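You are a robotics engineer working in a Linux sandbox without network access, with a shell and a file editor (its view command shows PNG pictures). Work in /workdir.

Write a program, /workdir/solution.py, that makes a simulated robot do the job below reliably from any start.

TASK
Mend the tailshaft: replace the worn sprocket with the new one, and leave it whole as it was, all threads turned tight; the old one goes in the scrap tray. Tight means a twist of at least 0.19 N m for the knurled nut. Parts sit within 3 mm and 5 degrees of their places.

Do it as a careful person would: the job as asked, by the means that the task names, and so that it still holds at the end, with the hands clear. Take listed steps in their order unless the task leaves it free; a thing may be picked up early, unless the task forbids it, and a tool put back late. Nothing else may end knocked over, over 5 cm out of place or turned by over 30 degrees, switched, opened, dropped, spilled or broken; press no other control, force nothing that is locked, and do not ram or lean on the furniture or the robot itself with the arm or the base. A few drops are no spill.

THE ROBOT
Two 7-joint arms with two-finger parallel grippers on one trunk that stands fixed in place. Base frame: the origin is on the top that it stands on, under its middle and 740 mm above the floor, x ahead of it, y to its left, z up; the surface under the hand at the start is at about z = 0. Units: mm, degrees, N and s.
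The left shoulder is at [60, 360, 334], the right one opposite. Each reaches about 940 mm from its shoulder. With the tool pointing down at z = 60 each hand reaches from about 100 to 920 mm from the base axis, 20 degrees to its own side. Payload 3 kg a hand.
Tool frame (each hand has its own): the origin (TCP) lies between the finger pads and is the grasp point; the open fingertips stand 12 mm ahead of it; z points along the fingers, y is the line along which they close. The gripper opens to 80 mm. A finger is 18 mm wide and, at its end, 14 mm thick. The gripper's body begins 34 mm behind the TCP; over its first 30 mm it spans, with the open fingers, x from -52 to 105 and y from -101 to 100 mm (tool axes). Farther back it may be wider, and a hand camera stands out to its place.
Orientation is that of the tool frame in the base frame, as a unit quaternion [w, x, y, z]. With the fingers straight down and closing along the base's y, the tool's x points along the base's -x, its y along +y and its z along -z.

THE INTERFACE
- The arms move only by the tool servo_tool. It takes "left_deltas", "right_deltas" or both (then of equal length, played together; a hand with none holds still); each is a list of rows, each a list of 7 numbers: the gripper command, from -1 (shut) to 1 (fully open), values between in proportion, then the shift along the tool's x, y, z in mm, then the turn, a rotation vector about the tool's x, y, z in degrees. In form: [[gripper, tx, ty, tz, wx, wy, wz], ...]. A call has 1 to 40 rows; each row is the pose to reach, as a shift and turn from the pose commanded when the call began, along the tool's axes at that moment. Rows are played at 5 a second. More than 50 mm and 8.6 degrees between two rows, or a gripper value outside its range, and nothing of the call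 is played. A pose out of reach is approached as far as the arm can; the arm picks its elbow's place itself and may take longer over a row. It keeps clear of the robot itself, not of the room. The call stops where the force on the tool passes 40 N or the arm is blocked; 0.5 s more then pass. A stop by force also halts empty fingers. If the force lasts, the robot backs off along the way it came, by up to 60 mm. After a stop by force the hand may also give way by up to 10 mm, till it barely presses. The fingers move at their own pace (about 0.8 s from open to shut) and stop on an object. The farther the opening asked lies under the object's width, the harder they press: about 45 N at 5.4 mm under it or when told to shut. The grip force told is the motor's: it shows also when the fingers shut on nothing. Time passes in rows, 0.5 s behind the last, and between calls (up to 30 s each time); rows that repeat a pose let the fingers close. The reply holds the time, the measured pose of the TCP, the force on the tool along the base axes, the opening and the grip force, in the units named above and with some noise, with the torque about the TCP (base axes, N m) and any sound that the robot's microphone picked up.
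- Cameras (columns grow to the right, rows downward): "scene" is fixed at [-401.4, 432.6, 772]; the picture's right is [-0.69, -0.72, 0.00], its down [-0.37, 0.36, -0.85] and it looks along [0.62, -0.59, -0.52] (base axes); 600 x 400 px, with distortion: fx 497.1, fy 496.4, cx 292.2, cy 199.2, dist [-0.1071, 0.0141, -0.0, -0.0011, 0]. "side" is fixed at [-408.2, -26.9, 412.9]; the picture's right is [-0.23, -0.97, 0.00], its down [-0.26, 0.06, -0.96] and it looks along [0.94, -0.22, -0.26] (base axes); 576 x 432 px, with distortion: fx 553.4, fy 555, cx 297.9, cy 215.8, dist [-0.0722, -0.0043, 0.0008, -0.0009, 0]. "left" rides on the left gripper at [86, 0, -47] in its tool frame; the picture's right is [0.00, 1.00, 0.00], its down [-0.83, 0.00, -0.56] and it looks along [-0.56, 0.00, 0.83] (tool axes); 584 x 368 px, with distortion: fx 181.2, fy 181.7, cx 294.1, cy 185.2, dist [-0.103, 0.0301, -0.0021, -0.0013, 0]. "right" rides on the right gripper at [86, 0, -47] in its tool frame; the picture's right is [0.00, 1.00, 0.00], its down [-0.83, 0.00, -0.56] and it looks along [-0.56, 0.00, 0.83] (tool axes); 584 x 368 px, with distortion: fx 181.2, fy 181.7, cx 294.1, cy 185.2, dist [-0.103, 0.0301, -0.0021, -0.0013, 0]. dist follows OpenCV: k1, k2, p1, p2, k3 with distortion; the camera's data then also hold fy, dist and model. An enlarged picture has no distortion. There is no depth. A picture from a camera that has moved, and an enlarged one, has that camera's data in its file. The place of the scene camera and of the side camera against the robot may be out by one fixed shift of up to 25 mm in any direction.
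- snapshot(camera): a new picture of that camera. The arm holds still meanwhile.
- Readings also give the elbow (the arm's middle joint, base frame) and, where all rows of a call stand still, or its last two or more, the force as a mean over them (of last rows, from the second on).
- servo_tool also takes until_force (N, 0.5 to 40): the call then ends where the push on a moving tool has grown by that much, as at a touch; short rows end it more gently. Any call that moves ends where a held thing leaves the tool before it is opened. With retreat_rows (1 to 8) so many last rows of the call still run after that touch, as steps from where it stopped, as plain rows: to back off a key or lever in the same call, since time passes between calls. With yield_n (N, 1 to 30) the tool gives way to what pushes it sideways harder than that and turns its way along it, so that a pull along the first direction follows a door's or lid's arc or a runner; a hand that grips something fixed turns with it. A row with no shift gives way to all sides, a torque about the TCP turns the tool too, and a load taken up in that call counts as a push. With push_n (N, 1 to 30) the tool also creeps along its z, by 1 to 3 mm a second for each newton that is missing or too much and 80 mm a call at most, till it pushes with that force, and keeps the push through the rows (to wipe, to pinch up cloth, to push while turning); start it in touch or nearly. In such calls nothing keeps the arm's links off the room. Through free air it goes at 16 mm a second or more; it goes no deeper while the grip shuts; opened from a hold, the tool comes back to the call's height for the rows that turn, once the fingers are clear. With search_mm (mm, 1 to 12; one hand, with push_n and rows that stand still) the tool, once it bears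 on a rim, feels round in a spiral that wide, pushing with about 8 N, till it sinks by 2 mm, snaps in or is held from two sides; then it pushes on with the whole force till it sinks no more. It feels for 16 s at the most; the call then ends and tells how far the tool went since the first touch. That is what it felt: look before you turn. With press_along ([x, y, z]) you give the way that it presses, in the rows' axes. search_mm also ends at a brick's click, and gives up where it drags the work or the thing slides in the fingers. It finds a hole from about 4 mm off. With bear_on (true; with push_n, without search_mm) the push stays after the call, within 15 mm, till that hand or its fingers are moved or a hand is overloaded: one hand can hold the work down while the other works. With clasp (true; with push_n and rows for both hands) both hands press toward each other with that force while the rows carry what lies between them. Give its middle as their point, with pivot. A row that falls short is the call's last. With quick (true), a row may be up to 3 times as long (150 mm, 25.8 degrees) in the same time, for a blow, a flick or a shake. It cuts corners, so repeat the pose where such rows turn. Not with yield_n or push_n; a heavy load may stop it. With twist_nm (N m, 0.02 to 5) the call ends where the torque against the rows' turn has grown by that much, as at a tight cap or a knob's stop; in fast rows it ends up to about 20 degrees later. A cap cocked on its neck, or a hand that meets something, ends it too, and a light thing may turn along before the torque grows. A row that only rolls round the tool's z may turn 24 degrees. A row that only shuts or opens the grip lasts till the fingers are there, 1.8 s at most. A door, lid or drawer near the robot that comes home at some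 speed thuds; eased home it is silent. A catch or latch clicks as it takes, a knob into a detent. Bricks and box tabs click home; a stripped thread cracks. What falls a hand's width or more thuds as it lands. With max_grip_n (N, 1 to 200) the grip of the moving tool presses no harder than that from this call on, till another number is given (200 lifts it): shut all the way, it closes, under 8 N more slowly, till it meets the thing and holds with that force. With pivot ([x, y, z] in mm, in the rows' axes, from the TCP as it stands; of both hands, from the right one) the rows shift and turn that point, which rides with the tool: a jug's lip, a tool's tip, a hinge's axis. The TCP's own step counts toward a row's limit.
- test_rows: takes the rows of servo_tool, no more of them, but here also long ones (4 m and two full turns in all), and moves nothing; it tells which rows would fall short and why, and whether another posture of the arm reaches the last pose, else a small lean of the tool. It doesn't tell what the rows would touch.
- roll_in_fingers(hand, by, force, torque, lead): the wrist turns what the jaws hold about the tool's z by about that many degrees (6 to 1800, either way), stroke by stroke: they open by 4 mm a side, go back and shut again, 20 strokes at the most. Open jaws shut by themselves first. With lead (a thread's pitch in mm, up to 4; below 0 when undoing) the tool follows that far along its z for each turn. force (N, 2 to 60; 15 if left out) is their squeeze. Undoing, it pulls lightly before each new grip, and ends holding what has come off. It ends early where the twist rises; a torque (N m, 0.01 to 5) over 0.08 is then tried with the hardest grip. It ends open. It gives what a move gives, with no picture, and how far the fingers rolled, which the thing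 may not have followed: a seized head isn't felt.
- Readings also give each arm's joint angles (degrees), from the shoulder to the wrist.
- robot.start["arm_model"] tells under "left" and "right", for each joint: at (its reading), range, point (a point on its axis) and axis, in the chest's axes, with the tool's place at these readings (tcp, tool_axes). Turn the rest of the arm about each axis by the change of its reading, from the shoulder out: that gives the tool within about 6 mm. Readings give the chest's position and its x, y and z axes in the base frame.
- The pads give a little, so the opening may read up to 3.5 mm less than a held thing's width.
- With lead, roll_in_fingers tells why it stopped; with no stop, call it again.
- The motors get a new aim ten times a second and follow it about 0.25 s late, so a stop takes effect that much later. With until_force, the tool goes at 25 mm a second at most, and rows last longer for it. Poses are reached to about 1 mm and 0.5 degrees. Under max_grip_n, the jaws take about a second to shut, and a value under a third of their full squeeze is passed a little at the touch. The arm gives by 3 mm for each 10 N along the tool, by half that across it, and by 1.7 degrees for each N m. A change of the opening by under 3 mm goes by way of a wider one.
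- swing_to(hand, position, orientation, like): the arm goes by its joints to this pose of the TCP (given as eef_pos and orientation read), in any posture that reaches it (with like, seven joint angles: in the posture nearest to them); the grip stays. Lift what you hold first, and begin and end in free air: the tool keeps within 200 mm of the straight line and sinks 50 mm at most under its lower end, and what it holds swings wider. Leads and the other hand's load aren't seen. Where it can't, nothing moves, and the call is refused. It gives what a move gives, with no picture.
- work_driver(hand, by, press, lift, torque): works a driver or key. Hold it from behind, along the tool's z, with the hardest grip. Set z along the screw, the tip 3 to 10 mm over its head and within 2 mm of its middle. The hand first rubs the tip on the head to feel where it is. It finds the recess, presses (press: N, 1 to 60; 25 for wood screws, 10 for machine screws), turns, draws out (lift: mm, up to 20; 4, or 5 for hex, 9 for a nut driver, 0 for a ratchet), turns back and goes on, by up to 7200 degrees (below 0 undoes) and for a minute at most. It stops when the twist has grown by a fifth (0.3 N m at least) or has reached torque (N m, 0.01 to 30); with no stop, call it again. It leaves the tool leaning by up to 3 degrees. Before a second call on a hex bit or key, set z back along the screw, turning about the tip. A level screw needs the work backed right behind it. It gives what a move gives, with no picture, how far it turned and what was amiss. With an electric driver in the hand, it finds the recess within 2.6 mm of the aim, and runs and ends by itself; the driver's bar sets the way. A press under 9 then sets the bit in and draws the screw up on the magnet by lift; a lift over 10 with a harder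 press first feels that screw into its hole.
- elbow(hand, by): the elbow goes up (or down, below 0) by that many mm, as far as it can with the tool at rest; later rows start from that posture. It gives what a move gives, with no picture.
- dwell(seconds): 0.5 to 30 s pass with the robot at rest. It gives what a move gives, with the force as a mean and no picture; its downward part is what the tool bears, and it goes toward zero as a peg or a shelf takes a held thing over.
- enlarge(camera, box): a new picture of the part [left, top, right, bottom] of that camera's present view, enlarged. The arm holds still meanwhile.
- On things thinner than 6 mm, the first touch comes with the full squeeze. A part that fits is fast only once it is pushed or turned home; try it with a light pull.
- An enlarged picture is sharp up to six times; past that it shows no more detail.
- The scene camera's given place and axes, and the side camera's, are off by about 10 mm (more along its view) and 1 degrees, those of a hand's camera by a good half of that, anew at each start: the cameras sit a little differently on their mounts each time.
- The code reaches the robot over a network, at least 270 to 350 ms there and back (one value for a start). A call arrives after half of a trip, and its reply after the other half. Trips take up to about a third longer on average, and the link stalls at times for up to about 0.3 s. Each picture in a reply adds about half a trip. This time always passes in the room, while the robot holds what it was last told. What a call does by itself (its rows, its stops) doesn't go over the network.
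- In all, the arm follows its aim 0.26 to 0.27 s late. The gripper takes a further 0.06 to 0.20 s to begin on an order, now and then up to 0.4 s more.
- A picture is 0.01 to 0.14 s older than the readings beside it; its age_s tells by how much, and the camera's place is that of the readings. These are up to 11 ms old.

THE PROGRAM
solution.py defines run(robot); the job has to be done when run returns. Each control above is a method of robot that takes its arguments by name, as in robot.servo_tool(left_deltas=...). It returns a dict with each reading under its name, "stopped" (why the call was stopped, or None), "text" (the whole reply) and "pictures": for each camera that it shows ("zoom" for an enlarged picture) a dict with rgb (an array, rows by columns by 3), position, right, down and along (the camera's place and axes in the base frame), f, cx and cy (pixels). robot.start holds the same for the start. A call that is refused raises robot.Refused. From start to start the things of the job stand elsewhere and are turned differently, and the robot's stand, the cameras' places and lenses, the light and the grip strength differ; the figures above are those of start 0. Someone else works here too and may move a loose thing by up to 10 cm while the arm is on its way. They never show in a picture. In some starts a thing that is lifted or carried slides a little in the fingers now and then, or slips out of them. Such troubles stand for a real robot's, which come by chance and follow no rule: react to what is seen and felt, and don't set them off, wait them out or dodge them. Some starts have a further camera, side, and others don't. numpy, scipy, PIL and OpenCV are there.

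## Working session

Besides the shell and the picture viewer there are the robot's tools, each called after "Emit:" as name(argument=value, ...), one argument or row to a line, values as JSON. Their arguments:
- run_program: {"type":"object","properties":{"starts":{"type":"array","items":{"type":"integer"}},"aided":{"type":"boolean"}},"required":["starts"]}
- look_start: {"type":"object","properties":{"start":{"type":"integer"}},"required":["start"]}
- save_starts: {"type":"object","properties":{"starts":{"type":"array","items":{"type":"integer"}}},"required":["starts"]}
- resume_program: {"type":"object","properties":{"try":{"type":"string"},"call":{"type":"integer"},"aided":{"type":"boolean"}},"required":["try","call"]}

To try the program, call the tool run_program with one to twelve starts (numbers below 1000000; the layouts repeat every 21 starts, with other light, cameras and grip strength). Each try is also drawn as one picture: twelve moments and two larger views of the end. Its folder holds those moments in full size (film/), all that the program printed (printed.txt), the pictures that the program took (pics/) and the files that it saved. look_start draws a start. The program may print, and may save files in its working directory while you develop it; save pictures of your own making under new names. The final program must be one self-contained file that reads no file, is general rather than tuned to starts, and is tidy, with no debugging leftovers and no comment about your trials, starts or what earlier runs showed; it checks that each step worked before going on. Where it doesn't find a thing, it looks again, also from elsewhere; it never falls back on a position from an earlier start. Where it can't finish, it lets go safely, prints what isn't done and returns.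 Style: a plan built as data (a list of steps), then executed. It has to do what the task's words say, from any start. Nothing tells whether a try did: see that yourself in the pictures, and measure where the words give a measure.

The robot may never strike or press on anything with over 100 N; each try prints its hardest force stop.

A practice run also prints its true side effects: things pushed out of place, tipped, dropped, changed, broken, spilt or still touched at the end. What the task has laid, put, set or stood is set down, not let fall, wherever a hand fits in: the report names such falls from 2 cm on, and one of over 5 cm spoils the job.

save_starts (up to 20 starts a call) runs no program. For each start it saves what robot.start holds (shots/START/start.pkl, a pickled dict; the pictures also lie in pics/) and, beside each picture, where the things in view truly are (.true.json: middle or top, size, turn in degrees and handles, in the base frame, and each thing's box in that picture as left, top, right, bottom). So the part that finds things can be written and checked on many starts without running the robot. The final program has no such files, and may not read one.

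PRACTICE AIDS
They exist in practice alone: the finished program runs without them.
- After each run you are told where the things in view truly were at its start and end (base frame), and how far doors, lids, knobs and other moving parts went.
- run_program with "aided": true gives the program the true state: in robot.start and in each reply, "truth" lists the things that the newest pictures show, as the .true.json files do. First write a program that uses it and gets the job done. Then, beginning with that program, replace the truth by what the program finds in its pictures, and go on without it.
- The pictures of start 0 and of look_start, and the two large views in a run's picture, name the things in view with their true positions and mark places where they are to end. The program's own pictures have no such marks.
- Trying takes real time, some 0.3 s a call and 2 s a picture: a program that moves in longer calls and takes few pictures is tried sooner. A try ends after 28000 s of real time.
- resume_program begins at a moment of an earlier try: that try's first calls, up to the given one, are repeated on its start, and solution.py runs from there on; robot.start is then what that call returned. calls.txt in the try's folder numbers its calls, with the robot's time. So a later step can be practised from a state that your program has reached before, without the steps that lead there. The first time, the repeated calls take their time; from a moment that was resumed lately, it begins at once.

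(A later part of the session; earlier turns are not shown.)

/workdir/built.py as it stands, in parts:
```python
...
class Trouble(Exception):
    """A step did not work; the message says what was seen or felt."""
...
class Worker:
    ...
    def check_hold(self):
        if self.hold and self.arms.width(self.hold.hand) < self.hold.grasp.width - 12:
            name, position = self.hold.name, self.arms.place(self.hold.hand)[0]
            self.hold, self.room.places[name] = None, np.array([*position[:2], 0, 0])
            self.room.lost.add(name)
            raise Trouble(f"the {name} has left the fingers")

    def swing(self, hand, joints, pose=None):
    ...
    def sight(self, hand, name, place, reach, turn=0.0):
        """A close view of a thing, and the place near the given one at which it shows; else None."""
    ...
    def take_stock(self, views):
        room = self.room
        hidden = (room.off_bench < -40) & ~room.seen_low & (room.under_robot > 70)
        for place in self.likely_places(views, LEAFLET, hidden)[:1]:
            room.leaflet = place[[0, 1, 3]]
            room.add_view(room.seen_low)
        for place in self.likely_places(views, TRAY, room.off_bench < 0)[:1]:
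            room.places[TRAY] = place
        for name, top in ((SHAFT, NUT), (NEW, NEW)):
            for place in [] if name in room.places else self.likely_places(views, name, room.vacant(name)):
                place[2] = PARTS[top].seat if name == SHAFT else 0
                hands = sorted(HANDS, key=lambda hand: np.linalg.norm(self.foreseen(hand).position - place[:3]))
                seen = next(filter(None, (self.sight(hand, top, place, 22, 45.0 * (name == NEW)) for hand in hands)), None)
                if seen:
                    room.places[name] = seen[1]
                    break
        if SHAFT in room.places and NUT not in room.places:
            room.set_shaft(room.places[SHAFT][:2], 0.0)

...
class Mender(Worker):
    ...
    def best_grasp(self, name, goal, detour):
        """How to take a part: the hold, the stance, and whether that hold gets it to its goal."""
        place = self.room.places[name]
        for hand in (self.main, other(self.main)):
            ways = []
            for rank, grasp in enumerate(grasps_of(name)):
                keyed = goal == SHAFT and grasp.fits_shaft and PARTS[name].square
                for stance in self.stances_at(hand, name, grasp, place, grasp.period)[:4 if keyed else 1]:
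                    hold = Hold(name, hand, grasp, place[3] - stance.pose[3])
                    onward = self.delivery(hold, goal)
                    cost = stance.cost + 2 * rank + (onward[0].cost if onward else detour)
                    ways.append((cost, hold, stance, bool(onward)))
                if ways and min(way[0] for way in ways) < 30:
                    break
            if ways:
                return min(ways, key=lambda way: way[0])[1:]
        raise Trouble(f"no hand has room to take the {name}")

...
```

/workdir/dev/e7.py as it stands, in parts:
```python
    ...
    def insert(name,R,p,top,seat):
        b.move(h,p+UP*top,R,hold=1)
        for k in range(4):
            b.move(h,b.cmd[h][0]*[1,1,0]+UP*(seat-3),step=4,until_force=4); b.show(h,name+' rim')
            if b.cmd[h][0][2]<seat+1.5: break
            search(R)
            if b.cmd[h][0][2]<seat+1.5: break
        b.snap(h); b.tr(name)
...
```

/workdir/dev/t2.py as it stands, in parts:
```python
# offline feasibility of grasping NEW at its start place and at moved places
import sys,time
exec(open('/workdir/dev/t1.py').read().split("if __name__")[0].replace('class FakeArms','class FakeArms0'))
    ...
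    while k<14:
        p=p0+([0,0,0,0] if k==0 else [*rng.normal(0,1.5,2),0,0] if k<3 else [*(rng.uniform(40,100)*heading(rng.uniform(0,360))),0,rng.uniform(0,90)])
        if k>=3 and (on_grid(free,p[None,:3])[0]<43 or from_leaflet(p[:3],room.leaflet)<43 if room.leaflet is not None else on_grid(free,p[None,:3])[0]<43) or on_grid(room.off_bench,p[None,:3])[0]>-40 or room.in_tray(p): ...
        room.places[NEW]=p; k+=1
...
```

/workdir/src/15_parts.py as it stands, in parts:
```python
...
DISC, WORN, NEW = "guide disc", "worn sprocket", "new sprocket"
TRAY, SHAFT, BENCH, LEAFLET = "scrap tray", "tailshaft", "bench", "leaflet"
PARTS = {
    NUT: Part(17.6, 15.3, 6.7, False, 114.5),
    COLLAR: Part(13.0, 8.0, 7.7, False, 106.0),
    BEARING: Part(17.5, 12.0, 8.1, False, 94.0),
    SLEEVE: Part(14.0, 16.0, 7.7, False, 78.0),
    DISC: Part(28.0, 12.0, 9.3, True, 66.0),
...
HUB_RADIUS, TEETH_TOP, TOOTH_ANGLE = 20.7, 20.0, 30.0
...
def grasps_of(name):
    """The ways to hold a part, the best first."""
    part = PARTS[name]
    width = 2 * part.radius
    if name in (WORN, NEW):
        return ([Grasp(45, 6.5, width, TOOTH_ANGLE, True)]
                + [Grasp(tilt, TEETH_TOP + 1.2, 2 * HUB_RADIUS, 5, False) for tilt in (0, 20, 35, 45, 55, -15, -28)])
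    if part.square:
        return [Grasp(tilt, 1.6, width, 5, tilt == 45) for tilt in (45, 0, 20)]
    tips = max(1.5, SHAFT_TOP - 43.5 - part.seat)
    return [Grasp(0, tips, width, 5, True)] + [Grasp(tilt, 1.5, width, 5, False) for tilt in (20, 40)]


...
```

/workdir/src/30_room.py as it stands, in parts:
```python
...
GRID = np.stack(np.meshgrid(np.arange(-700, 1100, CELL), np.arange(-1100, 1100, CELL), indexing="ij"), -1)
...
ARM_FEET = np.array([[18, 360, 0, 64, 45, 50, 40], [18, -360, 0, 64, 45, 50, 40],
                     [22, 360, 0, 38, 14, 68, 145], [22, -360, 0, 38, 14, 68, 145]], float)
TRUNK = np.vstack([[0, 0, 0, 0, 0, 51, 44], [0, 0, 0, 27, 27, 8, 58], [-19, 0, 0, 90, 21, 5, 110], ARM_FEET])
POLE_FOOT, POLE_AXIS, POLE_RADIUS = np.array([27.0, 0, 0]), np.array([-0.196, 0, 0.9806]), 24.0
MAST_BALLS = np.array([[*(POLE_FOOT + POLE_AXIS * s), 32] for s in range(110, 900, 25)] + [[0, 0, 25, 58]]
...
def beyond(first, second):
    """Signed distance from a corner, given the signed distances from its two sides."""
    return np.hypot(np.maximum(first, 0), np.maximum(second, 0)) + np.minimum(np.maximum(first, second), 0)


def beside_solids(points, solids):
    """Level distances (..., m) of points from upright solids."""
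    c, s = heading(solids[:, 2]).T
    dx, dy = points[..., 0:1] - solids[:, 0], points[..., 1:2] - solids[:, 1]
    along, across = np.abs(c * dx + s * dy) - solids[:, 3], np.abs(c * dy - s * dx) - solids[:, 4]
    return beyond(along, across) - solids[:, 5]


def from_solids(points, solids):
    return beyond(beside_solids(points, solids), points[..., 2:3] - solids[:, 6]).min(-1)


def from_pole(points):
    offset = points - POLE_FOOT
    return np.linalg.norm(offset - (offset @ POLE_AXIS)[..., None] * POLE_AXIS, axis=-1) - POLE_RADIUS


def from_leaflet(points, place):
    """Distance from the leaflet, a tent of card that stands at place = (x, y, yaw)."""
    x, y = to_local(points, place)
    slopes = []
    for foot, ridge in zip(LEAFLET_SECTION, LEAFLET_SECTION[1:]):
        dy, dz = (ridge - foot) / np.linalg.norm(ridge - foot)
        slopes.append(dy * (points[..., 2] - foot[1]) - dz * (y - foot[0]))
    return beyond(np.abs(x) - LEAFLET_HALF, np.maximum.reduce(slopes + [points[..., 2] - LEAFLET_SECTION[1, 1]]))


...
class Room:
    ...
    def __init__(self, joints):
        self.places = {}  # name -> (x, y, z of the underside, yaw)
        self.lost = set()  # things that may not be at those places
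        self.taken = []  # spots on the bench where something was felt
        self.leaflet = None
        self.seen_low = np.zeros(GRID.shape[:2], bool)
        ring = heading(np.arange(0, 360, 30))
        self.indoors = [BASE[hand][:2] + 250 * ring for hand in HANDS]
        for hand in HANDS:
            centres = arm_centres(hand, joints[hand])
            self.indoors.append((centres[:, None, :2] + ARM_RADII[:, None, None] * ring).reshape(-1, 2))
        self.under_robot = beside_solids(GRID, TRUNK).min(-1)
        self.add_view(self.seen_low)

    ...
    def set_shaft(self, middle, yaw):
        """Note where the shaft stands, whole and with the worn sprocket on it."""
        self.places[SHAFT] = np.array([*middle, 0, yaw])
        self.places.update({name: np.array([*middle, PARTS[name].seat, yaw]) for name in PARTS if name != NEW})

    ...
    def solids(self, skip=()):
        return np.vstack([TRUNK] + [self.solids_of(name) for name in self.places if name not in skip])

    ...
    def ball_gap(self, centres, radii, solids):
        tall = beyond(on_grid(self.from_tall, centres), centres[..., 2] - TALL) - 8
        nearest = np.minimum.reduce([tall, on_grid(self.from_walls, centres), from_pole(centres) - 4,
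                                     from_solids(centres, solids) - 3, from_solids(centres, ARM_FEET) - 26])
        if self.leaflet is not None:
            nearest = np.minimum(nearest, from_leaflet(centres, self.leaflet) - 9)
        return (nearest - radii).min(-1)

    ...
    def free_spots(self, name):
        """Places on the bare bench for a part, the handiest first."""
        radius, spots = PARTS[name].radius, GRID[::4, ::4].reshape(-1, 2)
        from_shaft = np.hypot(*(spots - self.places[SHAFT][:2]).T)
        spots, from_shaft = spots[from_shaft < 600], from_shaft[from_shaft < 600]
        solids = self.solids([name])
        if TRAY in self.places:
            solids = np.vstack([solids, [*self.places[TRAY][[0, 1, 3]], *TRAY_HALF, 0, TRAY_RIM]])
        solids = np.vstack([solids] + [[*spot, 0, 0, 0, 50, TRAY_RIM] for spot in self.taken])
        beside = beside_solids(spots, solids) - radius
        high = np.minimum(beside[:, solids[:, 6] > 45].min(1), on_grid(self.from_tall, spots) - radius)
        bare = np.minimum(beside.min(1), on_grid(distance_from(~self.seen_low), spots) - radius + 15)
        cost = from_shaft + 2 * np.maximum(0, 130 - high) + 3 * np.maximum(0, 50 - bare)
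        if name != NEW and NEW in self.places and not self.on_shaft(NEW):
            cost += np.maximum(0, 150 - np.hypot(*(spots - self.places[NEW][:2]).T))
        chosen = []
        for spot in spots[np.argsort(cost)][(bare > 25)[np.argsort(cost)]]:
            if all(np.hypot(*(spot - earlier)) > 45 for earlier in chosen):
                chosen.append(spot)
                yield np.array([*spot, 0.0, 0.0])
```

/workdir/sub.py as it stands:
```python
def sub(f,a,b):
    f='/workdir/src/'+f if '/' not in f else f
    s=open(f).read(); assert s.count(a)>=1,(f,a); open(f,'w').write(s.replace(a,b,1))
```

View /workdir/viz/a.png

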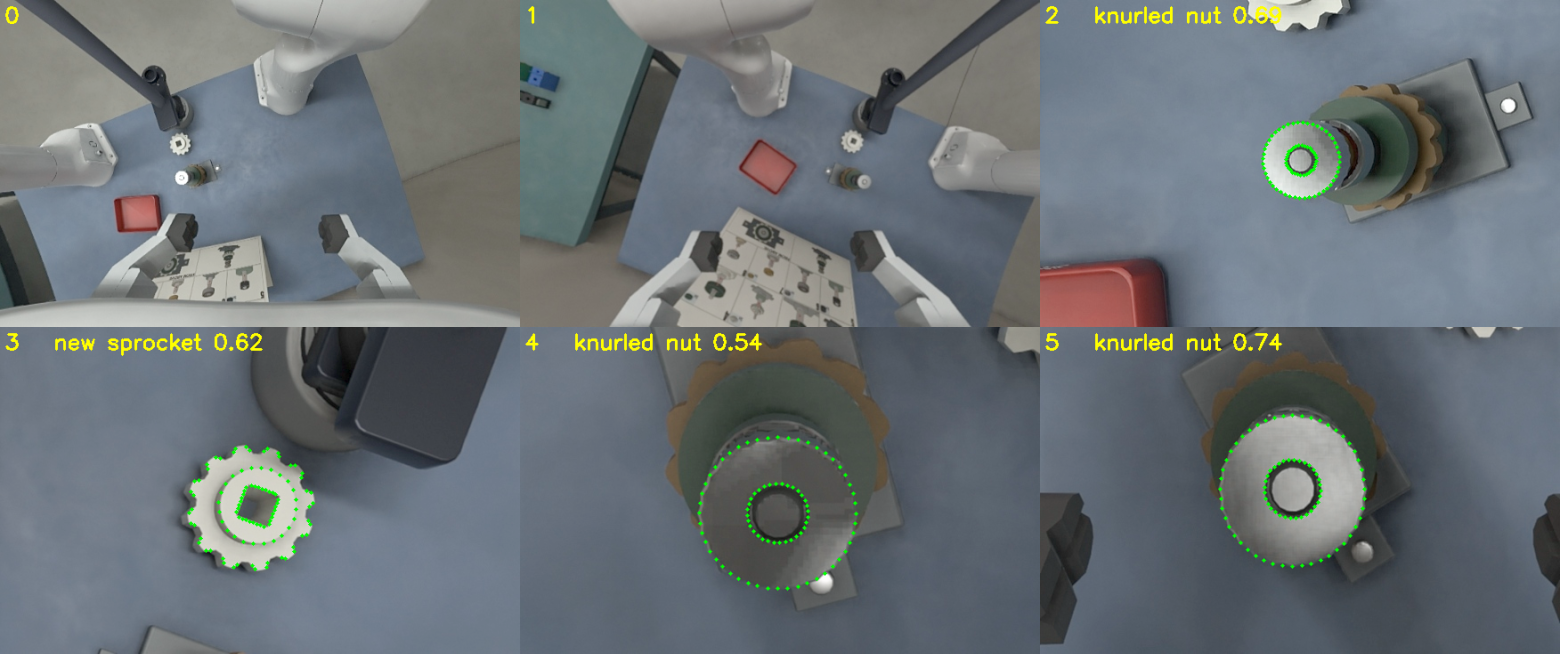

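```bash
cd /workdir; cat > /tmp/e1.py <<'EOF'
import sys; sys.path.insert(0,'/workdir')
from sub import sub
sub('30_room.py','''TRUNK = np.vstack([[0, 0, 0, 0, 0, 51, 44], [0, 0, 0, 27, 27, 8, 58], [-19, 0, 0, 90, 21, 5, 110], ARM_FEET])
''','''TRUNK = np.vstack([[0, 0, 0, 0, 0, 51, 44], [0, 0, 0, 27, 27, 8, 110], ARM_FEET])
MAST_PLATE, MAST_PLATE_HEIGHTS = np.array([[-19.0, 0, 0, 90, 21, 5, 110]]), (86.0, 110.0)  # it overhangs
''')
sub('30_room.py','''def from_leaflet(''','''def from_mast_plate(points):
    low, high = MAST_PLATE_HEIGHTS
    return beyond(beside_solids(points, MAST_PLATE)[..., 0], np.maximum(low - points[..., 2], points[..., 2] - high))


def from_leaflet(''')
sub('30_room.py','beside_solids(GRID, TRUNK).min(-1)','beside_solids(GRID, np.vstack([TRUNK, MAST_PLATE])).min(-1)')
sub('30_room.py','''from_pole(centres) - 4,
                                     from_solids(centres, solids) - 3, from_solids(centres, ARM_FEET) - 26])''','''from_pole(centres) - 4,
                                     from_mast_plate(centres) - 3, from_solids(centres, solids) - 3,
                                     from_solids(centres, ARM_FEET) - 26])''')
sub('30_room.py','''        solids = self.solids([name])
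        if TRAY''','''        solids = np.vstack([self.solids([name]), MAST_PLATE])
        if TRAY''')
sub('15_parts.py','2 * HUB_RADIUS, 5, False)','2 * HUB_RADIUS, 3, False)')
sub('80_job.py','''                if seen:
                    return room.set_shaft(shaft, seen[1][3])''','''                if seen:
                    room.lost.add(NEW)  # it was only seen from afar
                    return room.set_shaft(shaft, seen[1][3])''')
sub('80_job.py','''        raise Trouble(f"no hand has room to take the {name}")''','''        self.room.lost.add(name)
        self.planner.refused.clear()
        raise Trouble(f"no hand has room to take the {name}")''')
sub('70_worker.py','''                seen = next(filter(None, (self.sight(hand, top, place, 22, 45.0 * (name == NEW)) for hand in hands)), None)
''','''                sights = (self.sight(hand, top, place, 22, 45.0 * PARTS[top].square) for hand in hands)
                seen = next(filter(None, sights), None)
''')
EOF
python3 /tmp/e1.py && ./build.sh; sed -i 's/if k<3 else/if k<int(os.environ.get("NP",3)) else/; s/if k>=3 and/if k>=int(os.environ.get("NP",3)) and/; s/^import sys,time/import sys,time,os/' dev/t2.py; NP=14 python3 dev/t2.py 8 18 3 13 2; awk 'length>120' built.py; ./mk.sh "JPG=1"
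```

```text
1637 built.py
8 l [100. -24.] l55/34 l55/34 l55/31 l55/33 l45/36 l55/34 l45/36 l55/34 l45/36 l55/33 l55/34 l55/33 l55/33 l45/35 [] 4s
18 r [116.  26.] r45/31 r45/31 r45/31 r45/30 r45/36 r45/34 r45/32 r45/31 r45/33 r45/31 r45/31 r45/31 r45/34 r45/31 [] 5s
3 l [143.  -3.] lT/13 lT/13 lT/13 lT/14 lT/11 lT/13 lT/11 lT/13 lT/13 lT/11 lT/14 lT/12 lT/13 lT/12 [] 3s
13 l [ -81. -208.] lT/63 lT/63 l-28/29 lT/61 l-15/27 lT/62 l-15/28 l-28/29 lT/63 l-28/33 lT/62 lT/60 lT/61 lT/62 [] 6s
2 l [  41. -189.] l0/45 l-15/37 l0/47 l-15/35 l0/44 l0/44 l0/45 l0/43 l0/43 l-15/36 l0/44 l0/47 l0/43 l0/45 [] 7s
1637 built.py
```

Emit:
run_program(
  starts=[1,3,4,6,7,8,9,10,11,12,13,15],
  aided=true,
)

```text
start 1: the program ran to its end; ended at 657 s after 286 calls; force stops 1, the hardest at 40 N; side effects: none; picture: runs/020_start1/film.png
truly, at the start (base frame, mm): guide disc middle [215.0, 0.0, 32.0], turned -90.0 degrees; new sprocket middle [327.0, 212.0, 14.0], turned -127.0 degrees; guide disc middle [215.0, 0.0, 72.0], turned -90.0 degrees; spacer sleeve middle [215.0, 0.0, 86.0], turned -90.0 degrees; shaft bearing middle [215.0, 0.0, 100.0], turned -90.0 degrees; thrust collar middle [215.0, 0.0, 110.0], turned -90.0 degrees; knurled nut middle [215.0, 0.0, 122.0], turned -90.0 degrees; worn sprocket middle [215.0, 0.0, 52.0], turned -90.0 degrees; scrap tray top [220.0, -212.0, 4.0], turned -101.0 degrees; leaflet middle [555.0, 98.0, 133.0], turned -73.0 degrees; scrap tray middle [220.0, -212.0, 15.0], turned -101.0 degrees
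truly, at the end (base frame, mm): guide disc middle [215.0, 0.0, 32.0], turned -90.0 degrees; new sprocket middle [215.0, 0.0, 52.0], turned -91.0 degrees; guide disc middle [215.0, 0.0, 72.0], turned -90.0 degrees; spacer sleeve middle [215.0, 0.0, 86.0], turned -13.0 degrees; shaft bearing middle [215.0, 0.0, 100.0], turned -75.0 degrees; thrust collar middle [215.0, 0.0, 110.0], turned -151.0 degrees; knurled nut middle [215.0, 0.0, 122.0], turned 107.0 degrees; worn sprocket middle [220.0, -213.0, 18.0], turned -135.0 degrees; scrap tray top [220.0, -212.0, 4.0], turned -101.0 degrees
The tailshaft is mended.

start 3: the program ran to its end; ended at 688 s after 304 calls; force stops 0; side effects: none; picture: runs/020_start3/film.png
truly, at the start (base frame, mm): guide disc middle [223.0, -202.0, 32.0], turned -45.0 degrees; new sprocket middle [143.0, -3.0, 14.0], turned 134.0 degrees; guide disc middle [223.0, -202.0, 72.0], turned -45.0 degrees; spacer sleeve middle [223.0, -202.0, 86.0], turned -45.0 degrees; shaft bearing middle [223.0, -202.0, 100.0], turned -45.0 degrees; thrust collar middle [223.0, -202.0, 110.0], turned -45.0 degrees; knurled nut middle [223.0, -202.0, 122.0], turned -45.0 degrees; worn sprocket middle [223.0, -202.0, 52.0], turned -45.0 degrees; scrap tray top [371.0, -396.0, 4.0], turned -70.0 degrees; leaflet middle [504.0, -107.0, 133.0], turned -41.0 degrees; scrap tray middle [371.0, -396.0, 15.0], turned -70.0 degrees
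truly, at the end (base frame, mm): guide disc middle [223.0, -202.0, 32.0], turned -44.0 degrees; new sprocket middle [223.0, -202.0, 52.0], turned 135.0 degrees; guide disc middle [223.0, -202.0, 72.0], turned -43.0 degrees; spacer sleeve middle [223.0, -202.0, 86.0], turned -55.0 degrees; shaft bearing middle [223.0, -202.0, 100.0], turned -45.0 degrees; thrust collar middle [223.0, -202.0, 110.0], turned -58.0 degrees; knurled nut middle [223.0, -202.0, 122.0], turned 47.0 degrees; worn sprocket middle [368.0, -370.0, 18.0], turned 57.0 degrees; scrap tray top [371.0, -396.0, 4.0], turned -70.0 degrees
Trying again, as the worn sprocket has left the fingers.
The tailshaft is mended.

start 4: the program ran to its end; ended at 867 s after 498 calls; force stops 0; side effects: none; picture: runs/020_start4/film.png
truly, at the start (base frame, mm): guide disc middle [223.0, -202.0, 32.0], turned -45.0 degrees; new sprocket middle [172.0, -96.0, 14.0], turned 105.0 degrees; guide disc middle [223.0, -202.0, 72.0], turned -45.0 degrees; spacer sleeve middle [223.0, -202.0, 86.0], turned -45.0 degrees; shaft bearing middle [223.0, -202.0, 100.0], turned -45.0 degrees; thrust collar middle [223.0, -202.0, 110.0], turned -45.0 degrees; knurled nut middle [223.0, -202.0, 122.0], turned -45.0 degrees; worn sprocket middle [223.0, -202.0, 52.0], turned -45.0 degrees; scrap tray top [383.0, -404.0, 4.0], turned -74.0 degrees; leaflet middle [474.0, -113.0, 133.0], turned -56.0 degrees; scrap tray middle [383.0, -404.0, 15.0], turned -74.0 degrees
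truly, at the end (base frame, mm): guide disc middle [223.0, -202.0, 32.0], turned -45.0 degrees; new sprocket middle [223.0, -202.0, 52.0], turned 134.0 degrees; guide disc middle [223.0, -202.0, 72.0], turned -46.0 degrees; spacer sleeve middle [222.0, -201.0, 86.0], turned -53.0 degrees; shaft bearing middle [222.0, -202.0, 100.0], turned -30.0 degrees; thrust collar middle [223.0, -202.0, 110.0], turned -75.0 degrees; knurled nut middle [223.0, -202.0, 122.0], turned 132.0 degrees; worn sprocket middle [380.0, -384.0, 18.0], turned 25.0 degrees; scrap tray top [383.0, -404.0, 4.0], turned -74.0 degrees
Trying again, as the worn sprocket did not get there.
The tailshaft is mended.

start 6: the program ran to its end; ended at 3119 s after 1847 calls; force stops 5, the hardest at 40 N; side effects: none; picture: runs/020_start6/film.png
truly, at the start (base frame, mm): guide disc middle [223.0, -202.0, 32.0], turned -45.0 degrees; new sprocket middle [204.0, -47.0, 14.0], turned 177.0 degrees; guide disc middle [223.0, -202.0, 72.0], turned -45.0 degrees; spacer sleeve middle [223.0, -202.0, 86.0], turned -45.0 degrees; shaft bearing middle [223.0, -202.0, 100.0], turned -45.0 degrees; thrust collar middle [223.0, -202.0, 110.0], turned -45.0 degrees; knurled nut middle [223.0, -202.0, 122.0], turned -45.0 degrees; worn sprocket middle [223.0, -202.0, 52.0], turned -45.0 degrees; scrap tray top [435.0, -346.0, 4.0], turned -35.0 degrees; leaflet middle [416.0, 3.0, 133.0], turned -47.0 degrees; scrap tray middle [435.0, -346.0, 15.0], turned -35.0 degrees
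truly, at the end (base frame, mm): guide disc middle [223.0, -201.0, 32.0], turned -45.0 degrees; new sprocket middle [300.0, -100.0, 14.0], turned 6.0 degrees; guide disc middle [260.0, -462.0, 6.0], turned 45.0 degrees; spacer sleeve middle [302.0, -300.0, 8.0], turned -70.0 degrees; shaft bearing middle [340.0, -238.0, 6.0], turned -119.0 degrees; thrust collar middle [380.0, -180.0, 4.0], turned 76.0 degrees; knurled nut middle [261.0, -358.0, 8.0], turned 60.0 degrees; worn sprocket middle [428.0, -349.0, 18.0], turned 14.0 degrees; scrap tray top [435.0, -346.0, 4.0], turned -35.0 degrees
Trying again, as the new sprocket did not get there.
Trying again, as the new sprocket did not get there.
Trying again, as the new sprocket did not get there.
Trying again, as the new sprocket did not get there.
Trying again, as the new sprocket did not get there.
Trying again, as the new sprocket did not get there.
Stopped, as the new sprocket did not get there. Not done: put the new sprocket on; put the guide disc on; put the spacer sleeve on; put the shaft bearing on; put the thrust collar on; put the knurled nut on; tighten the knurled nut; see that the worn sprocket still lies in the scrap tray.

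start 7: the program ran to its end; ended at 653 s after 289 calls; force stops 0; side effects: none; picture: runs/020_start7/film.png
truly, at the start (base frame, mm): guide disc middle [215.0, 100.0, 32.0], turned -90.0 degrees; new sprocket middle [107.0, 202.0, 14.0], turned -5.0 degrees; guide disc middle [215.0, 100.0, 72.0], turned -90.0 degrees; spacer sleeve middle [215.0, 100.0, 86.0], turned -90.0 degrees; shaft bearing middle [215.0, 100.0, 100.0], turned -90.0 degrees; thrust collar middle [215.0, 100.0, 110.0], turned -90.0 degrees; knurled nut middle [215.0, 100.0, 122.0], turned -90.0 degrees; worn sprocket middle [215.0, 100.0, 52.0], turned -90.0 degrees; scrap tray top [207.0, -126.0, 4.0], turned -57.0 degrees; leaflet middle [605.0, 53.0, 133.0], turned -79.0 degrees
truly, at the end (base frame, mm): guide disc middle [215.0, 100.0, 32.0], turned -90.0 degrees; new sprocket middle [215.0, 100.0, 52.0], turned 179.0 degrees; guide disc middle [215.0, 100.0, 72.0], turned -88.0 degrees; spacer sleeve middle [215.0, 100.0, 86.0], turned -96.0 degrees; shaft bearing middle [215.0, 100.0, 100.0], turned -54.0 degrees; thrust collar middle [215.0, 100.0, 110.0], turned -129.0 degrees; knurled nut middle [215.0, 100.0, 122.0], turned -30.0 degrees; worn sprocket middle [208.0, -126.0, 18.0], turned -88.0 degrees; scrap tray top [207.0, -126.0, 4.0], turned -57.0 degrees
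Trying again, as the thrust collar has left the fingers.
The tailshaft is mended.

start 8: the program ran to its end; ended at 725 s after 330 calls; force stops 0; side effects: none; picture: runs/020_start8/film.png
truly, at the start (base frame, mm): guide disc middle [215.0, 0.0, 32.0], turned -90.0 degrees; new sprocket middle [100.0, -24.0, 14.0], turned 89.0 degrees; guide disc middle [215.0, 0.0, 72.0], turned -90.0 degrees; spacer sleeve middle [215.0, 0.0, 86.0], turned -90.0 degrees; shaft bearing middle [215.0, 0.0, 100.0], turned -90.0 degrees; thrust collar middle [215.0, 0.0, 110.0], turned -90.0 degrees; knurled nut middle [215.0, 0.0, 122.0], turned -90.0 degrees; worn sprocket middle [215.0, 0.0, 52.0], turned -90.0 degrees; scrap tray top [269.0, -249.0, 4.0], turned -105.0 degrees; leaflet middle [546.0, -100.0, 133.0], turned -97.0 degrees; scrap tray middle [269.0, -249.0, 15.0], turned -105.0 degrees
truly, at the end (base frame, mm): guide disc middle [215.0, 0.0, 32.0], turned -90.0 degrees; new sprocket middle [215.0, 0.0, 52.0], turned 180.0 degrees; guide disc middle [215.0, 0.0, 72.0], turned -90.0 degrees; spacer sleeve middle [215.0, 0.0, 86.0], turned -109.0 degrees; shaft bearing middle [215.0, 0.0, 100.0], turned -137.0 degrees; thrust collar middle [215.0, 0.0, 110.0], turned -136.0 degrees; knurled nut middle [215.0, 0.0, 122.0], turned 44.0 degrees; worn sprocket middle [271.0, -252.0, 18.0], turned -104.0 degrees; scrap tray top [269.0, -249.0, 4.0], turned -105.0 degrees
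The tailshaft is mended.

start 9: the program ran to its end; ended at 671 s after 319 calls; force stops 0; side effects: none; picture: runs/020_start9/film.png
truly, at the start (base frame, mm): guide disc middle [131.0, 11.0, 32.0], turned 45.0 degrees; new sprocket middle [36.0, -161.0, 14.0], turned -75.0 degrees; guide disc middle [131.0, 11.0, 72.0], turned 45.0 degrees; spacer sleeve middle [131.0, 11.0, 86.0], turned 45.0 degrees; shaft bearing middle [131.0, 11.0, 100.0], turned 45.0 degrees; thrust collar middle [131.0, 11.0, 110.0], turned 45.0 degrees; knurled nut middle [131.0, 11.0, 122.0], turned 45.0 degrees; worn sprocket middle [131.0, 11.0, 52.0], turned 45.0 degrees; scrap tray top [303.0, 79.0, 4.0], turned 81.0 degrees
truly, at the end (base frame, mm): guide disc middle [131.0, 11.0, 32.0], turned 44.0 degrees; new sprocket middle [131.0, 11.0, 52.0], turned -45.0 degrees; guide disc middle [131.0, 11.0, 72.0], turned 45.0 degrees; spacer sleeve middle [130.0, 11.0, 86.0], turned 76.0 degrees; shaft bearing middle [131.0, 10.0, 100.0], turned -104.0 degrees; thrust collar middle [131.0, 11.0, 110.0], turned 45.0 degrees; knurled nut middle [150.0, 261.0, 8.0], turned 2.0 degrees; worn sprocket middle [299.0, 86.0, 18.0], turned 49.0 degrees; scrap tray top [303.0, 79.0, 4.0], turned 81.0 degrees
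Trying again, as no hand has room to take the knurled nut.
Trying again, as no hand has room to take the knurled nut.
Trying again, as no hand has room to take the knurled nut.
Trying again, as no hand has room to take the knurled nut.
Trying again, as no hand has room to take the knurled nut.
Trying again, as no hand has room to take the knurled nut.
Stopped, as no hand has room to take the knurled nut. Not done: put the knurled nut on; tighten the knurled nut; see that the worn sprocket still lies in the scrap tray.

start 10: the program ran to its end; ended at 3116 s after 1842 calls; force stops 0; side effects: none; picture: runs/020_start10/film.png
truly, at the start (base frame, mm): guide disc middle [223.0, -202.0, 32.0], turned -45.0 degrees; new sprocket middle [152.0, 86.0, 14.0], turned 69.0 degrees; guide disc middle [223.0, -202.0, 72.0], turned -45.0 degrees; spacer sleeve middle [223.0, -202.0, 86.0], turned -45.0 degrees; shaft bearing middle [223.0, -202.0, 100.0], turned -45.0 degrees; thrust collar middle [223.0, -202.0, 110.0], turned -45.0 degrees; knurled nut middle [223.0, -202.0, 122.0], turned -45.0 degrees; worn sprocket middle [223.0, -202.0, 52.0], turned -45.0 degrees; scrap tray top [448.0, -339.0, 4.0], turned -63.0 degrees; leaflet middle [468.0, -39.0, 133.0], turned -45.0 degrees
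truly, at the end (base frame, mm): guide disc middle [223.0, -201.0, 32.0], turned -45.0 degrees; new sprocket middle [319.0, -121.0, 14.0], turned -75.0 degrees; guide disc middle [280.0, -460.0, 6.0], turned 30.0 degrees; spacer sleeve middle [161.0, -81.0, 8.0], turned -120.0 degrees; shaft bearing middle [240.0, -41.0, 6.0], turned 0.0 degrees; thrust collar middle [301.0, -360.0, 4.0], turned -37.0 degrees; knurled nut middle [401.0, -200.0, 8.0], turned 79.0 degrees; worn sprocket middle [441.0, -339.0, 18.0], turned -7.0 degrees; scrap tray top [448.0, -339.0, 4.0], turned -63.0 degrees
Trying again, as the new sprocket did not get there.
Trying again, as the new sprocket did not get there.
Trying again, as the new sprocket did not get there.
Trying again, as the new sprocket did not get there.
Trying again, as the new sprocket did not get there.
Trying again, as the new sprocket did not get there.
Stopped, as the new sprocket did not get there. Not done: put the new sprocket on; put the guide disc on; put the spacer sleeve on; put the shaft bearing on; put the thrust collar on; put the knurled nut on; tighten the knurled nut; see that the worn sprocket still lies in the scrap tray.

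start 11: the program ran to its end; ended at 535 s after 269 calls; force stops 0; side effects: none; picture: runs/020_start11/film.png
truly, at the start (base frame, mm): guide disc middle [223.0, 202.0, 32.0], turned -135.0 degrees; new sprocket middle [310.0, 338.0, 14.0], turned 168.0 degrees; guide disc middle [223.0, 202.0, 72.0], turned -135.0 degrees; spacer sleeve middle [223.0, 202.0, 86.0], turned -135.0 degrees; shaft bearing middle [223.0, 202.0, 100.0], turned -135.0 degrees; thrust collar middle [223.0, 202.0, 110.0], turned -135.0 degrees; knurled nut middle [223.0, 202.0, 122.0], turned -135.0 degrees; worn sprocket middle [223.0, 202.0, 52.0], turned -135.0 degrees; scrap tray top [66.0, 162.0, 4.0], turned -138.0 degrees
truly, at the end (base frame, mm): guide disc middle [223.0, 202.0, 32.0], turned -135.0 degrees; new sprocket middle [223.0, 201.0, 52.0], turned -135.0 degrees; guide disc middle [223.0, 202.0, 72.0], turned -135.0 degrees; spacer sleeve middle [223.0, 201.0, 86.0], turned 49.0 degrees; shaft bearing middle [223.0, 201.0, 100.0], turned -135.0 degrees; thrust collar middle [223.0, 201.0, 110.0], turned -97.0 degrees; knurled nut middle [192.0, 396.0, 8.0], turned 89.0 degrees; worn sprocket middle [69.0, 163.0, 18.0], turned -138.0 degrees; scrap tray top [66.0, 162.0, 4.0], turned -138.0 degrees
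Trying again, as the knurled nut has left the fingers.
Trying again, as the shaft bearing has left the fingers.
Trying again, as no hand has room to take the knurled nut.
Trying again, as no hand has room to take the knurled nut.
Trying again, as no hand has room to take the knurled nut.
Trying again, as no hand has room to take the knurled nut.
Trying again, as no hand has room to take the knurled nut.
Trying again, as no hand has room to take the knurled nut.
Stopped, as no hand has room to take the knurled nut. Not done: put the knurled nut on; tighten the knurled nut; see that the worn sprocket still lies in the scrap tray.

start 12: the program ran to its end; ended at 680 s after 282 calls; force stops 0; side effects: none; picture: runs/020_start12/film.png
truly, at the start (base frame, mm): guide disc middle [165.0, -50.0, 32.0], turned -90.0 degrees; new sprocket middle [194.0, 171.0, 14.0], turned -16.0 degrees; guide disc middle [165.0, -50.0, 72.0], turned -90.0 degrees; spacer sleeve middle [165.0, -50.0, 86.0], turned -90.0 degrees; shaft bearing middle [165.0, -50.0, 100.0], turned -90.0 degrees; thrust collar middle [165.0, -50.0, 110.0], turned -90.0 degrees; knurled nut middle [165.0, -50.0, 122.0], turned -90.0 degrees; worn sprocket middle [165.0, -50.0, 52.0], turned -90.0 degrees; scrap tray top [272.0, -204.0, 4.0], turned -101.0 degrees; leaflet middle [549.0, -33.0, 133.0], turned -96.0 degrees; scrap tray middle [272.0, -204.0, 15.0], turned -101.0 degrees
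truly, at the end (base frame, mm): guide disc middle [165.0, -50.0, 32.0], turned -90.0 degrees; new sprocket middle [165.0, -50.0, 52.0], turned 1.0 degrees; guide disc middle [165.0, -50.0, 72.0], turned -91.0 degrees; spacer sleeve middle [166.0, -50.0, 86.0], turned -16.0 degrees; shaft bearing middle [165.0, -51.0, 100.0], turned -90.0 degrees; thrust collar middle [165.0, -50.0, 110.0], turned -178.0 degrees; knurled nut middle [165.0, -50.0, 122.0], turned 28.0 degrees; worn sprocket middle [282.0, -205.0, 18.0], turned 152.0 degrees; scrap tray top [272.0, -204.0, 4.0], turned -101.0 degrees
The tailshaft is mended.

start 13: the program ran to its end; ended at 1788 s after 978 calls; force stops 1, the hardest at 40 N; side effects: none; picture: runs/020_start13/film.png
truly, at the start (base frame, mm): guide disc middle [131.0, 11.0, 32.0], turned 45.0 degrees; new sprocket middle [-81.0, -208.0, 14.0], turned 137.0 degrees; guide disc middle [131.0, 11.0, 72.0], turned 45.0 degrees; spacer sleeve middle [131.0, 11.0, 86.0], turned 45.0 degrees; shaft bearing middle [131.0, 11.0, 100.0], turned 45.0 degrees; thrust collar middle [131.0, 11.0, 110.0], turned 45.0 degrees; knurled nut middle [131.0, 11.0, 122.0], turned 45.0 degrees; worn sprocket middle [131.0, 11.0, 52.0], turned 45.0 degrees; scrap tray top [289.0, 59.0, 4.0], turned 31.0 degrees; scrap tray middle [289.0, 59.0, 15.0], turned 31.0 degrees
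truly, at the end (base frame, mm): guide disc middle [131.0, 11.0, 32.0], turned 45.0 degrees; new sprocket middle [-180.0, -160.0, 14.0], turned 180.0 degrees; guide disc middle [240.0, -100.0, 6.0], turned 54.0 degrees; spacer sleeve middle [121.0, 159.0, 8.0], turned -36.0 degrees; shaft bearing middle [280.0, 219.0, 6.0], turned 65.0 degrees; thrust collar middle [160.0, -160.0, 4.0], turned 128.0 degrees; knurled nut middle [200.0, 180.0, 8.0], turned 170.0 degrees; worn sprocket middle [291.0, 62.0, 18.0], turned 15.0 degrees; scrap tray top [289.0, 59.0, 4.0], turned 31.0 degrees
Trying again, as there is no room to fit the new sprocket.
Trying again, as the new sprocket did not get there.
Trying again, as there is no room to fit the new sprocket.
Trying again, as there is no room to fit the new sprocket.
Trying again, as the new sprocket did not get there.
Trying again, as the new sprocket did not get there.
Stopped, as the new sprocket did not get there. Not done: put the new sprocket on; put the guide disc on; put the spacer sleeve on; put the shaft bearing on; put the thrust collar on; put the knurled nut on; tighten the knurled nut; see that the worn sprocket still lies in the scrap tray.

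start 15: the program ran to its end; ended at 2428 s after 1474 calls; force stops 2, the hardest at 40 N; side effects: none; picture: runs/020_start15/film.png
truly, at the start (base frame, mm): guide disc middle [223.0, -202.0, 32.0], turned -45.0 degrees; new sprocket middle [278.0, -129.0, 14.0], turned 129.0 degrees; guide disc middle [223.0, -202.0, 72.0], turned -45.0 degrees; spacer sleeve middle [223.0, -202.0, 86.0], turned -45.0 degrees; shaft bearing middle [223.0, -202.0, 100.0], turned -45.0 degrees; thrust collar middle [223.0, -202.0, 110.0], turned -45.0 degrees; knurled nut middle [223.0, -202.0, 122.0], turned -45.0 degrees; worn sprocket middle [223.0, -202.0, 52.0], turned -45.0 degrees; scrap tray top [393.0, -329.0, 4.0], turned -74.0 degrees; leaflet middle [476.0, -26.0, 133.0], turned -27.0 degrees; scrap tray middle [393.0, -329.0, 15.0], turned -74.0 degrees
truly, at the end (base frame, mm): guide disc middle [223.0, -201.0, 32.0], turned -45.0 degrees; new sprocket middle [100.0, -181.0, 14.0], turned 95.0 degrees; guide disc middle [220.0, -400.0, 6.0], turned 30.0 degrees; spacer sleeve middle [119.0, -99.0, 8.0], turned 119.0 degrees; shaft bearing middle [481.0, -199.0, 6.0], turned -15.0 degrees; thrust collar middle [401.0, -180.0, 4.0], turned 0.0 degrees; knurled nut middle [243.0, -50.0, 8.0], turned -61.0 degrees; worn sprocket middle [391.0, -327.0, 18.0], turned 62.0 degrees; scrap tray top [392.0, -329.0, 4.0], turned -74.0 degrees
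Trying again, as the knurled nut has left the fingers.
Trying again, as the worn sprocket has left the fingers.
Trying again, as the new sprocket has left the fingers.
Trying again, as the new sprocket did not get there.
Trying again, as the new sprocket did not get there.
Trying again, as the new sprocket has left the fingers.
Trying again, as the new sprocket has left the fingers.
Trying again, as the new sprocket has left the fingers.
Stopped, as the new sprocket did not get there. Not done: put the new sprocket on; put the guide disc on; put the spacer sleeve on; put the shaft bearing on; put the thrust collar on; put the knurled nut on; tighten the knurled nut; see that the worn sprocket still lies in the scrap tray.
```

```bash
cd /workdir; for s in 1 3 4 6 7 8 9 10 11 12 13 15; do cp runs/020_start$s/log.pkl data/r20_$s.pkl; done; du -sh data; grep -nE "=====|pick|set_down|search|approach|TROUBLE|REFUSED|passed|blocked|short" runs/020_start10/log.txt | awk '/put the new/{f=1} f' | head -50 | cut -d: -f2- | cut -c1-170
```

```text
130M	data
 326.5 ===== put the new sprocket on
 326.5 search ('new sprocket',)
 326.5 approach left [147.4 24.2 230.0 150.0 30.0] rise 0 cost 7
 332.8 pick new sprocket left tilt 20 w 41.4 pose [152.0 84.9 35.6 157.5 20.0] cost 17
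 332.8 approach left [152.0 84.9 35.6 157.5 20.0] rise 40 cost 17
 346.5 set_down ('bench',)
 346.5 approach left [320.0 -120.0 35.6 15.0 20.0] rise 40 cost 110
 359.0 pick new sprocket left tilt 20 w 41.4 pose [320.0 -120.0 35.6 15.0 20.0] cost 6
 359.0 approach left [320.0 -120.0 35.6 15.0 20.0] rise 40 cost 6
 370.4 set_down ('bench',)
 370.4 approach left [320.0 -120.0 35.6 15.0 20.0] rise 40 cost 106
 378.8 pick new sprocket left tilt 20 w 41.4 pose [320.0 -120.0 35.6 15.0 20.0] cost 6
 378.8 approach left [320.0 -120.0 35.6 15.0 20.0] rise 40 cost 6
 390.1 set_down ('bench',)
 390.1 approach left [320.0 -120.0 35.6 15.0 20.0] rise 40 cost 106
 398.8 pick new sprocket left tilt 20 w 41.4 pose [320.0 -120.0 35.6 15.0 20.0] cost 6
 398.8 approach left [320.0 -120.0 35.6 15.0 20.0] rise 40 cost 6
 409.9 set_down ('bench',)
 409.9 approach left [320.0 -120.0 35.6 15.0 20.0] rise 40 cost 106
 418.2 pick new sprocket left tilt 20 w 41.4 pose [320.0 -120.0 35.6 15.0 20.0] cost 6
 418.2 approach left [320.0 -120.0 35.6 15.0 20.0] rise 40 cost 6
 429.5 set_down ('bench',)
 429.5 approach left [320.0 -120.0 35.6 15.0 20.0] rise 40 cost 106
 438.0 pick new sprocket left tilt 20 w 41.4 pose [320.0 -120.0 35.6 15.0 20.0] cost 6
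 438.0 approach left [320.0 -120.0 35.6 15.0 20.0] rise 40 cost 6
 449.0 set_down ('bench',)
 449.0 approach left [320.0 -120.0 35.6 15.0 20.0] rise 40 cost 106
 457.8 pick new sprocket left tilt 20 w 41.4 pose [320.0 -120.0 35.6 15.0 20.0] cost 6
 457.8 approach left [320.0 -120.0 35.6 15.0 20.0] rise 40 cost 6
 469.1 set_down ('bench',)
 469.1 approach left [320.0 -120.0 35.6 15.0 20.0] rise 40 cost 106
 477.6 pick new sprocket left tilt 20 w 41.4 pose [320.0 -120.0 35.6 15.0 20.0] cost 6
 477.6 approach left [320.0 -120.0 35.6 15.0 20.0] rise 40 cost 6
 488.9 set_down ('bench',)
 488.9 approach left [320.0 -120.0 35.6 15.0 20.0] rise 40 cost 106
 497.4 pick new sprocket left tilt 20 w 41.4 pose [320.0 -120.0 35.6 15.0 20.0] cost 6
 497.4 approach left [320.0 -120.0 35.6 15.0 20.0] rise 40 cost 6
 508.4 set_down ('bench',)
 508.4 approach left [320.0 -120.0 35.6 15.0 20.0] rise 40 cost 106
 516.7 pick new sprocket left tilt 20 w 41.4 pose [320.0 -120.0 35.6 15.0 20.0] cost 6
 516.7 approach left [320.0 -120.0 35.6 15.0 20.0] rise 40 cost 6
 528.2 set_down ('bench',)
 528.2 approach left [320.0 -120.0 35.6 15.0 20.0] rise 40 cost 106
 536.6 pick new sprocket left tilt 20 w 41.4 pose [320.0 -120.0 35.6 15.0 20.0] cost 6
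 536.6 approach left [320.0 -120.0 35.6 15.0 20.0] rise 40 cost 6
 547.7 set_down ('bench',)
 547.7 approach left [320.0 -120.0 35.6 15.0 20.0] rise 40 cost 106
 556.2 pick new sprocket left tilt 20 w 41.4 pose [320.0 -120.0 35.6 15.0 20.0] cost 6
 556.2 approach left [320.0 -120.0 35.6 15.0 20.0] rise 40 cost 6
 567.6 set_down ('bench',)
```

```bash
cd /workdir; for s in 9 11; do echo "== $s"; grep -E "=====|pick|set_down|search|TROUBLE|REFUSED|passed|blocked|short|match knurled|sightings" runs/020_start$s/log.txt | awk '/put the knurled/{f=1} f' | head -9 | cut -c1-200; done; grep -E "end " runs/020_start{9,11}/log.txt | cut -c1-500
```

```text
== 9
 631.9 ===== put the knurled nut on
 631.9 pick knurled nut right tilt 0 w 35.2 pose [180.0 180.0 13.5 285.0 0.0] cost 7
 639.4     match knurled nut from [180.0 180.0 0.0 285.0] -> [190.2 186.3 -3.9 285.0] q 0.04 true [150.0, 261.0, 8.0] yaw 2.0 tilt 0
 639.4 search ('knurled nut',)
 639.4     sightings scrap tray 1 views ['[303.0 83.0 0.0 161.3] 0.60', '[321.3 164.6 0.0 63.8] 0.35', '[245.0 196.6 0.0 124.2] 0.23'] true [303.0, 79.0, 15.0] yaw 81.0 tilt 0
 639.4     sightings knurled nut 1 views ['[153.5 259.5 0.0 0.0] 0.79', '[282.5 345.0 0.0 0.0] 0.77', '[52.2 195.1 0.0 0.0] 0.65'] true [150.0, 261.0, 8.0] yaw 2.0 tilt 0
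 639.4     match knurled nut from [153.5 259.5 0.0 0.0] -> [149.8 262.0 -0.7 0.0] q 0.53 true [150.0, 261.0, 8.0] yaw 2.0 tilt 0
 645.0 ===== put the knurled nut on
 645.0 search ('knurled nut',)
== 11
 506.8 ===== put the knurled nut on
 510.2 ===== put the knurled nut on
 510.2 search ('knurled nut',)
 510.2     sightings scrap tray 1 views ['[67.4 159.7 0.0 44.2] 0.74', '[137.0 230.5 0.0 119.3] 0.30'] true [66.0, 162.0, 15.0] yaw -138.0 tilt 0
 510.2     sightings knurled nut 1 views ['[191.1 389.9 0.0 0.0] 0.87', '[511.0 765.0 0.0 0.0] 0.87', '[560.3 716.8 0.0 0.0] 0.87'] true [192.0, 396.0, 8.0] yaw 89.0 tilt 180
 510.2     match knurled nut from [191.1 389.9 0.0 0.0] -> [191.5 390.3 0.0 0.0] q 0.44 true [192.0, 396.0, 8.0] yaw 89.0 tilt 180
 513.8 ===== put the knurled nut on
 513.8 search ('knurled nut',)
 513.8     sightings scrap tray 1 views ['[67.7 160.0 0.0 44.1] 0.74', '[20.0 222.0 0.0 -1.6] 0.30', '[123.5 233.5 0.0 131.8] 0.30'] true [66.0, 162.0, 15.0] yaw -138.0 tilt 0
runs/020_start9/log.txt: 670.5 end {'scrap tray': '[303.5 80.5 0.0 80.9]', 'tailshaft': '[131.3 11.9 0.0 45.0]', 'knurled nut': '[150.1 260.9 0.0 0.0]', 'worn sprocket': '[299.8 87.7 4.0 47.7]', 'new sprocket': '[131.3 11.9 38.0 45.0]', 'guide disc': '[131.3 11.9 66.0 45.0]', 'spacer sleeve': '[131.3 11.9 78.0 75.0]', 'shaft bearing': '[131.3 11.9 94.0 255.0]', 'thrust collar': '[131.3 11.9 106.0 45.0]'} [-152.7  122.    48.4]
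runs/020_start11/log.txt: 534.4 end {'scrap tray': '[72.5 164.5 0.0 42.5]', 'tailshaft': '[222.5 202.6 0.0 45.2]', 'knurled nut': '[192.6 395.0 0.0 0.0]', 'worn sprocket': '[68.8 164.4 4.0 41.7]', 'new sprocket': '[222.5 202.6 38.0 45.2]', 'guide disc': '[222.5 202.6 66.0 45.2]', 'spacer sleeve': '[222.5 202.6 78.0 225.2]', 'shaft bearing': '[222.5 202.6 94.0 375.2]', 'thrust collar': '[222.5 202.6 106.0 105.2]'} [521.3  52.7 229.4]
```

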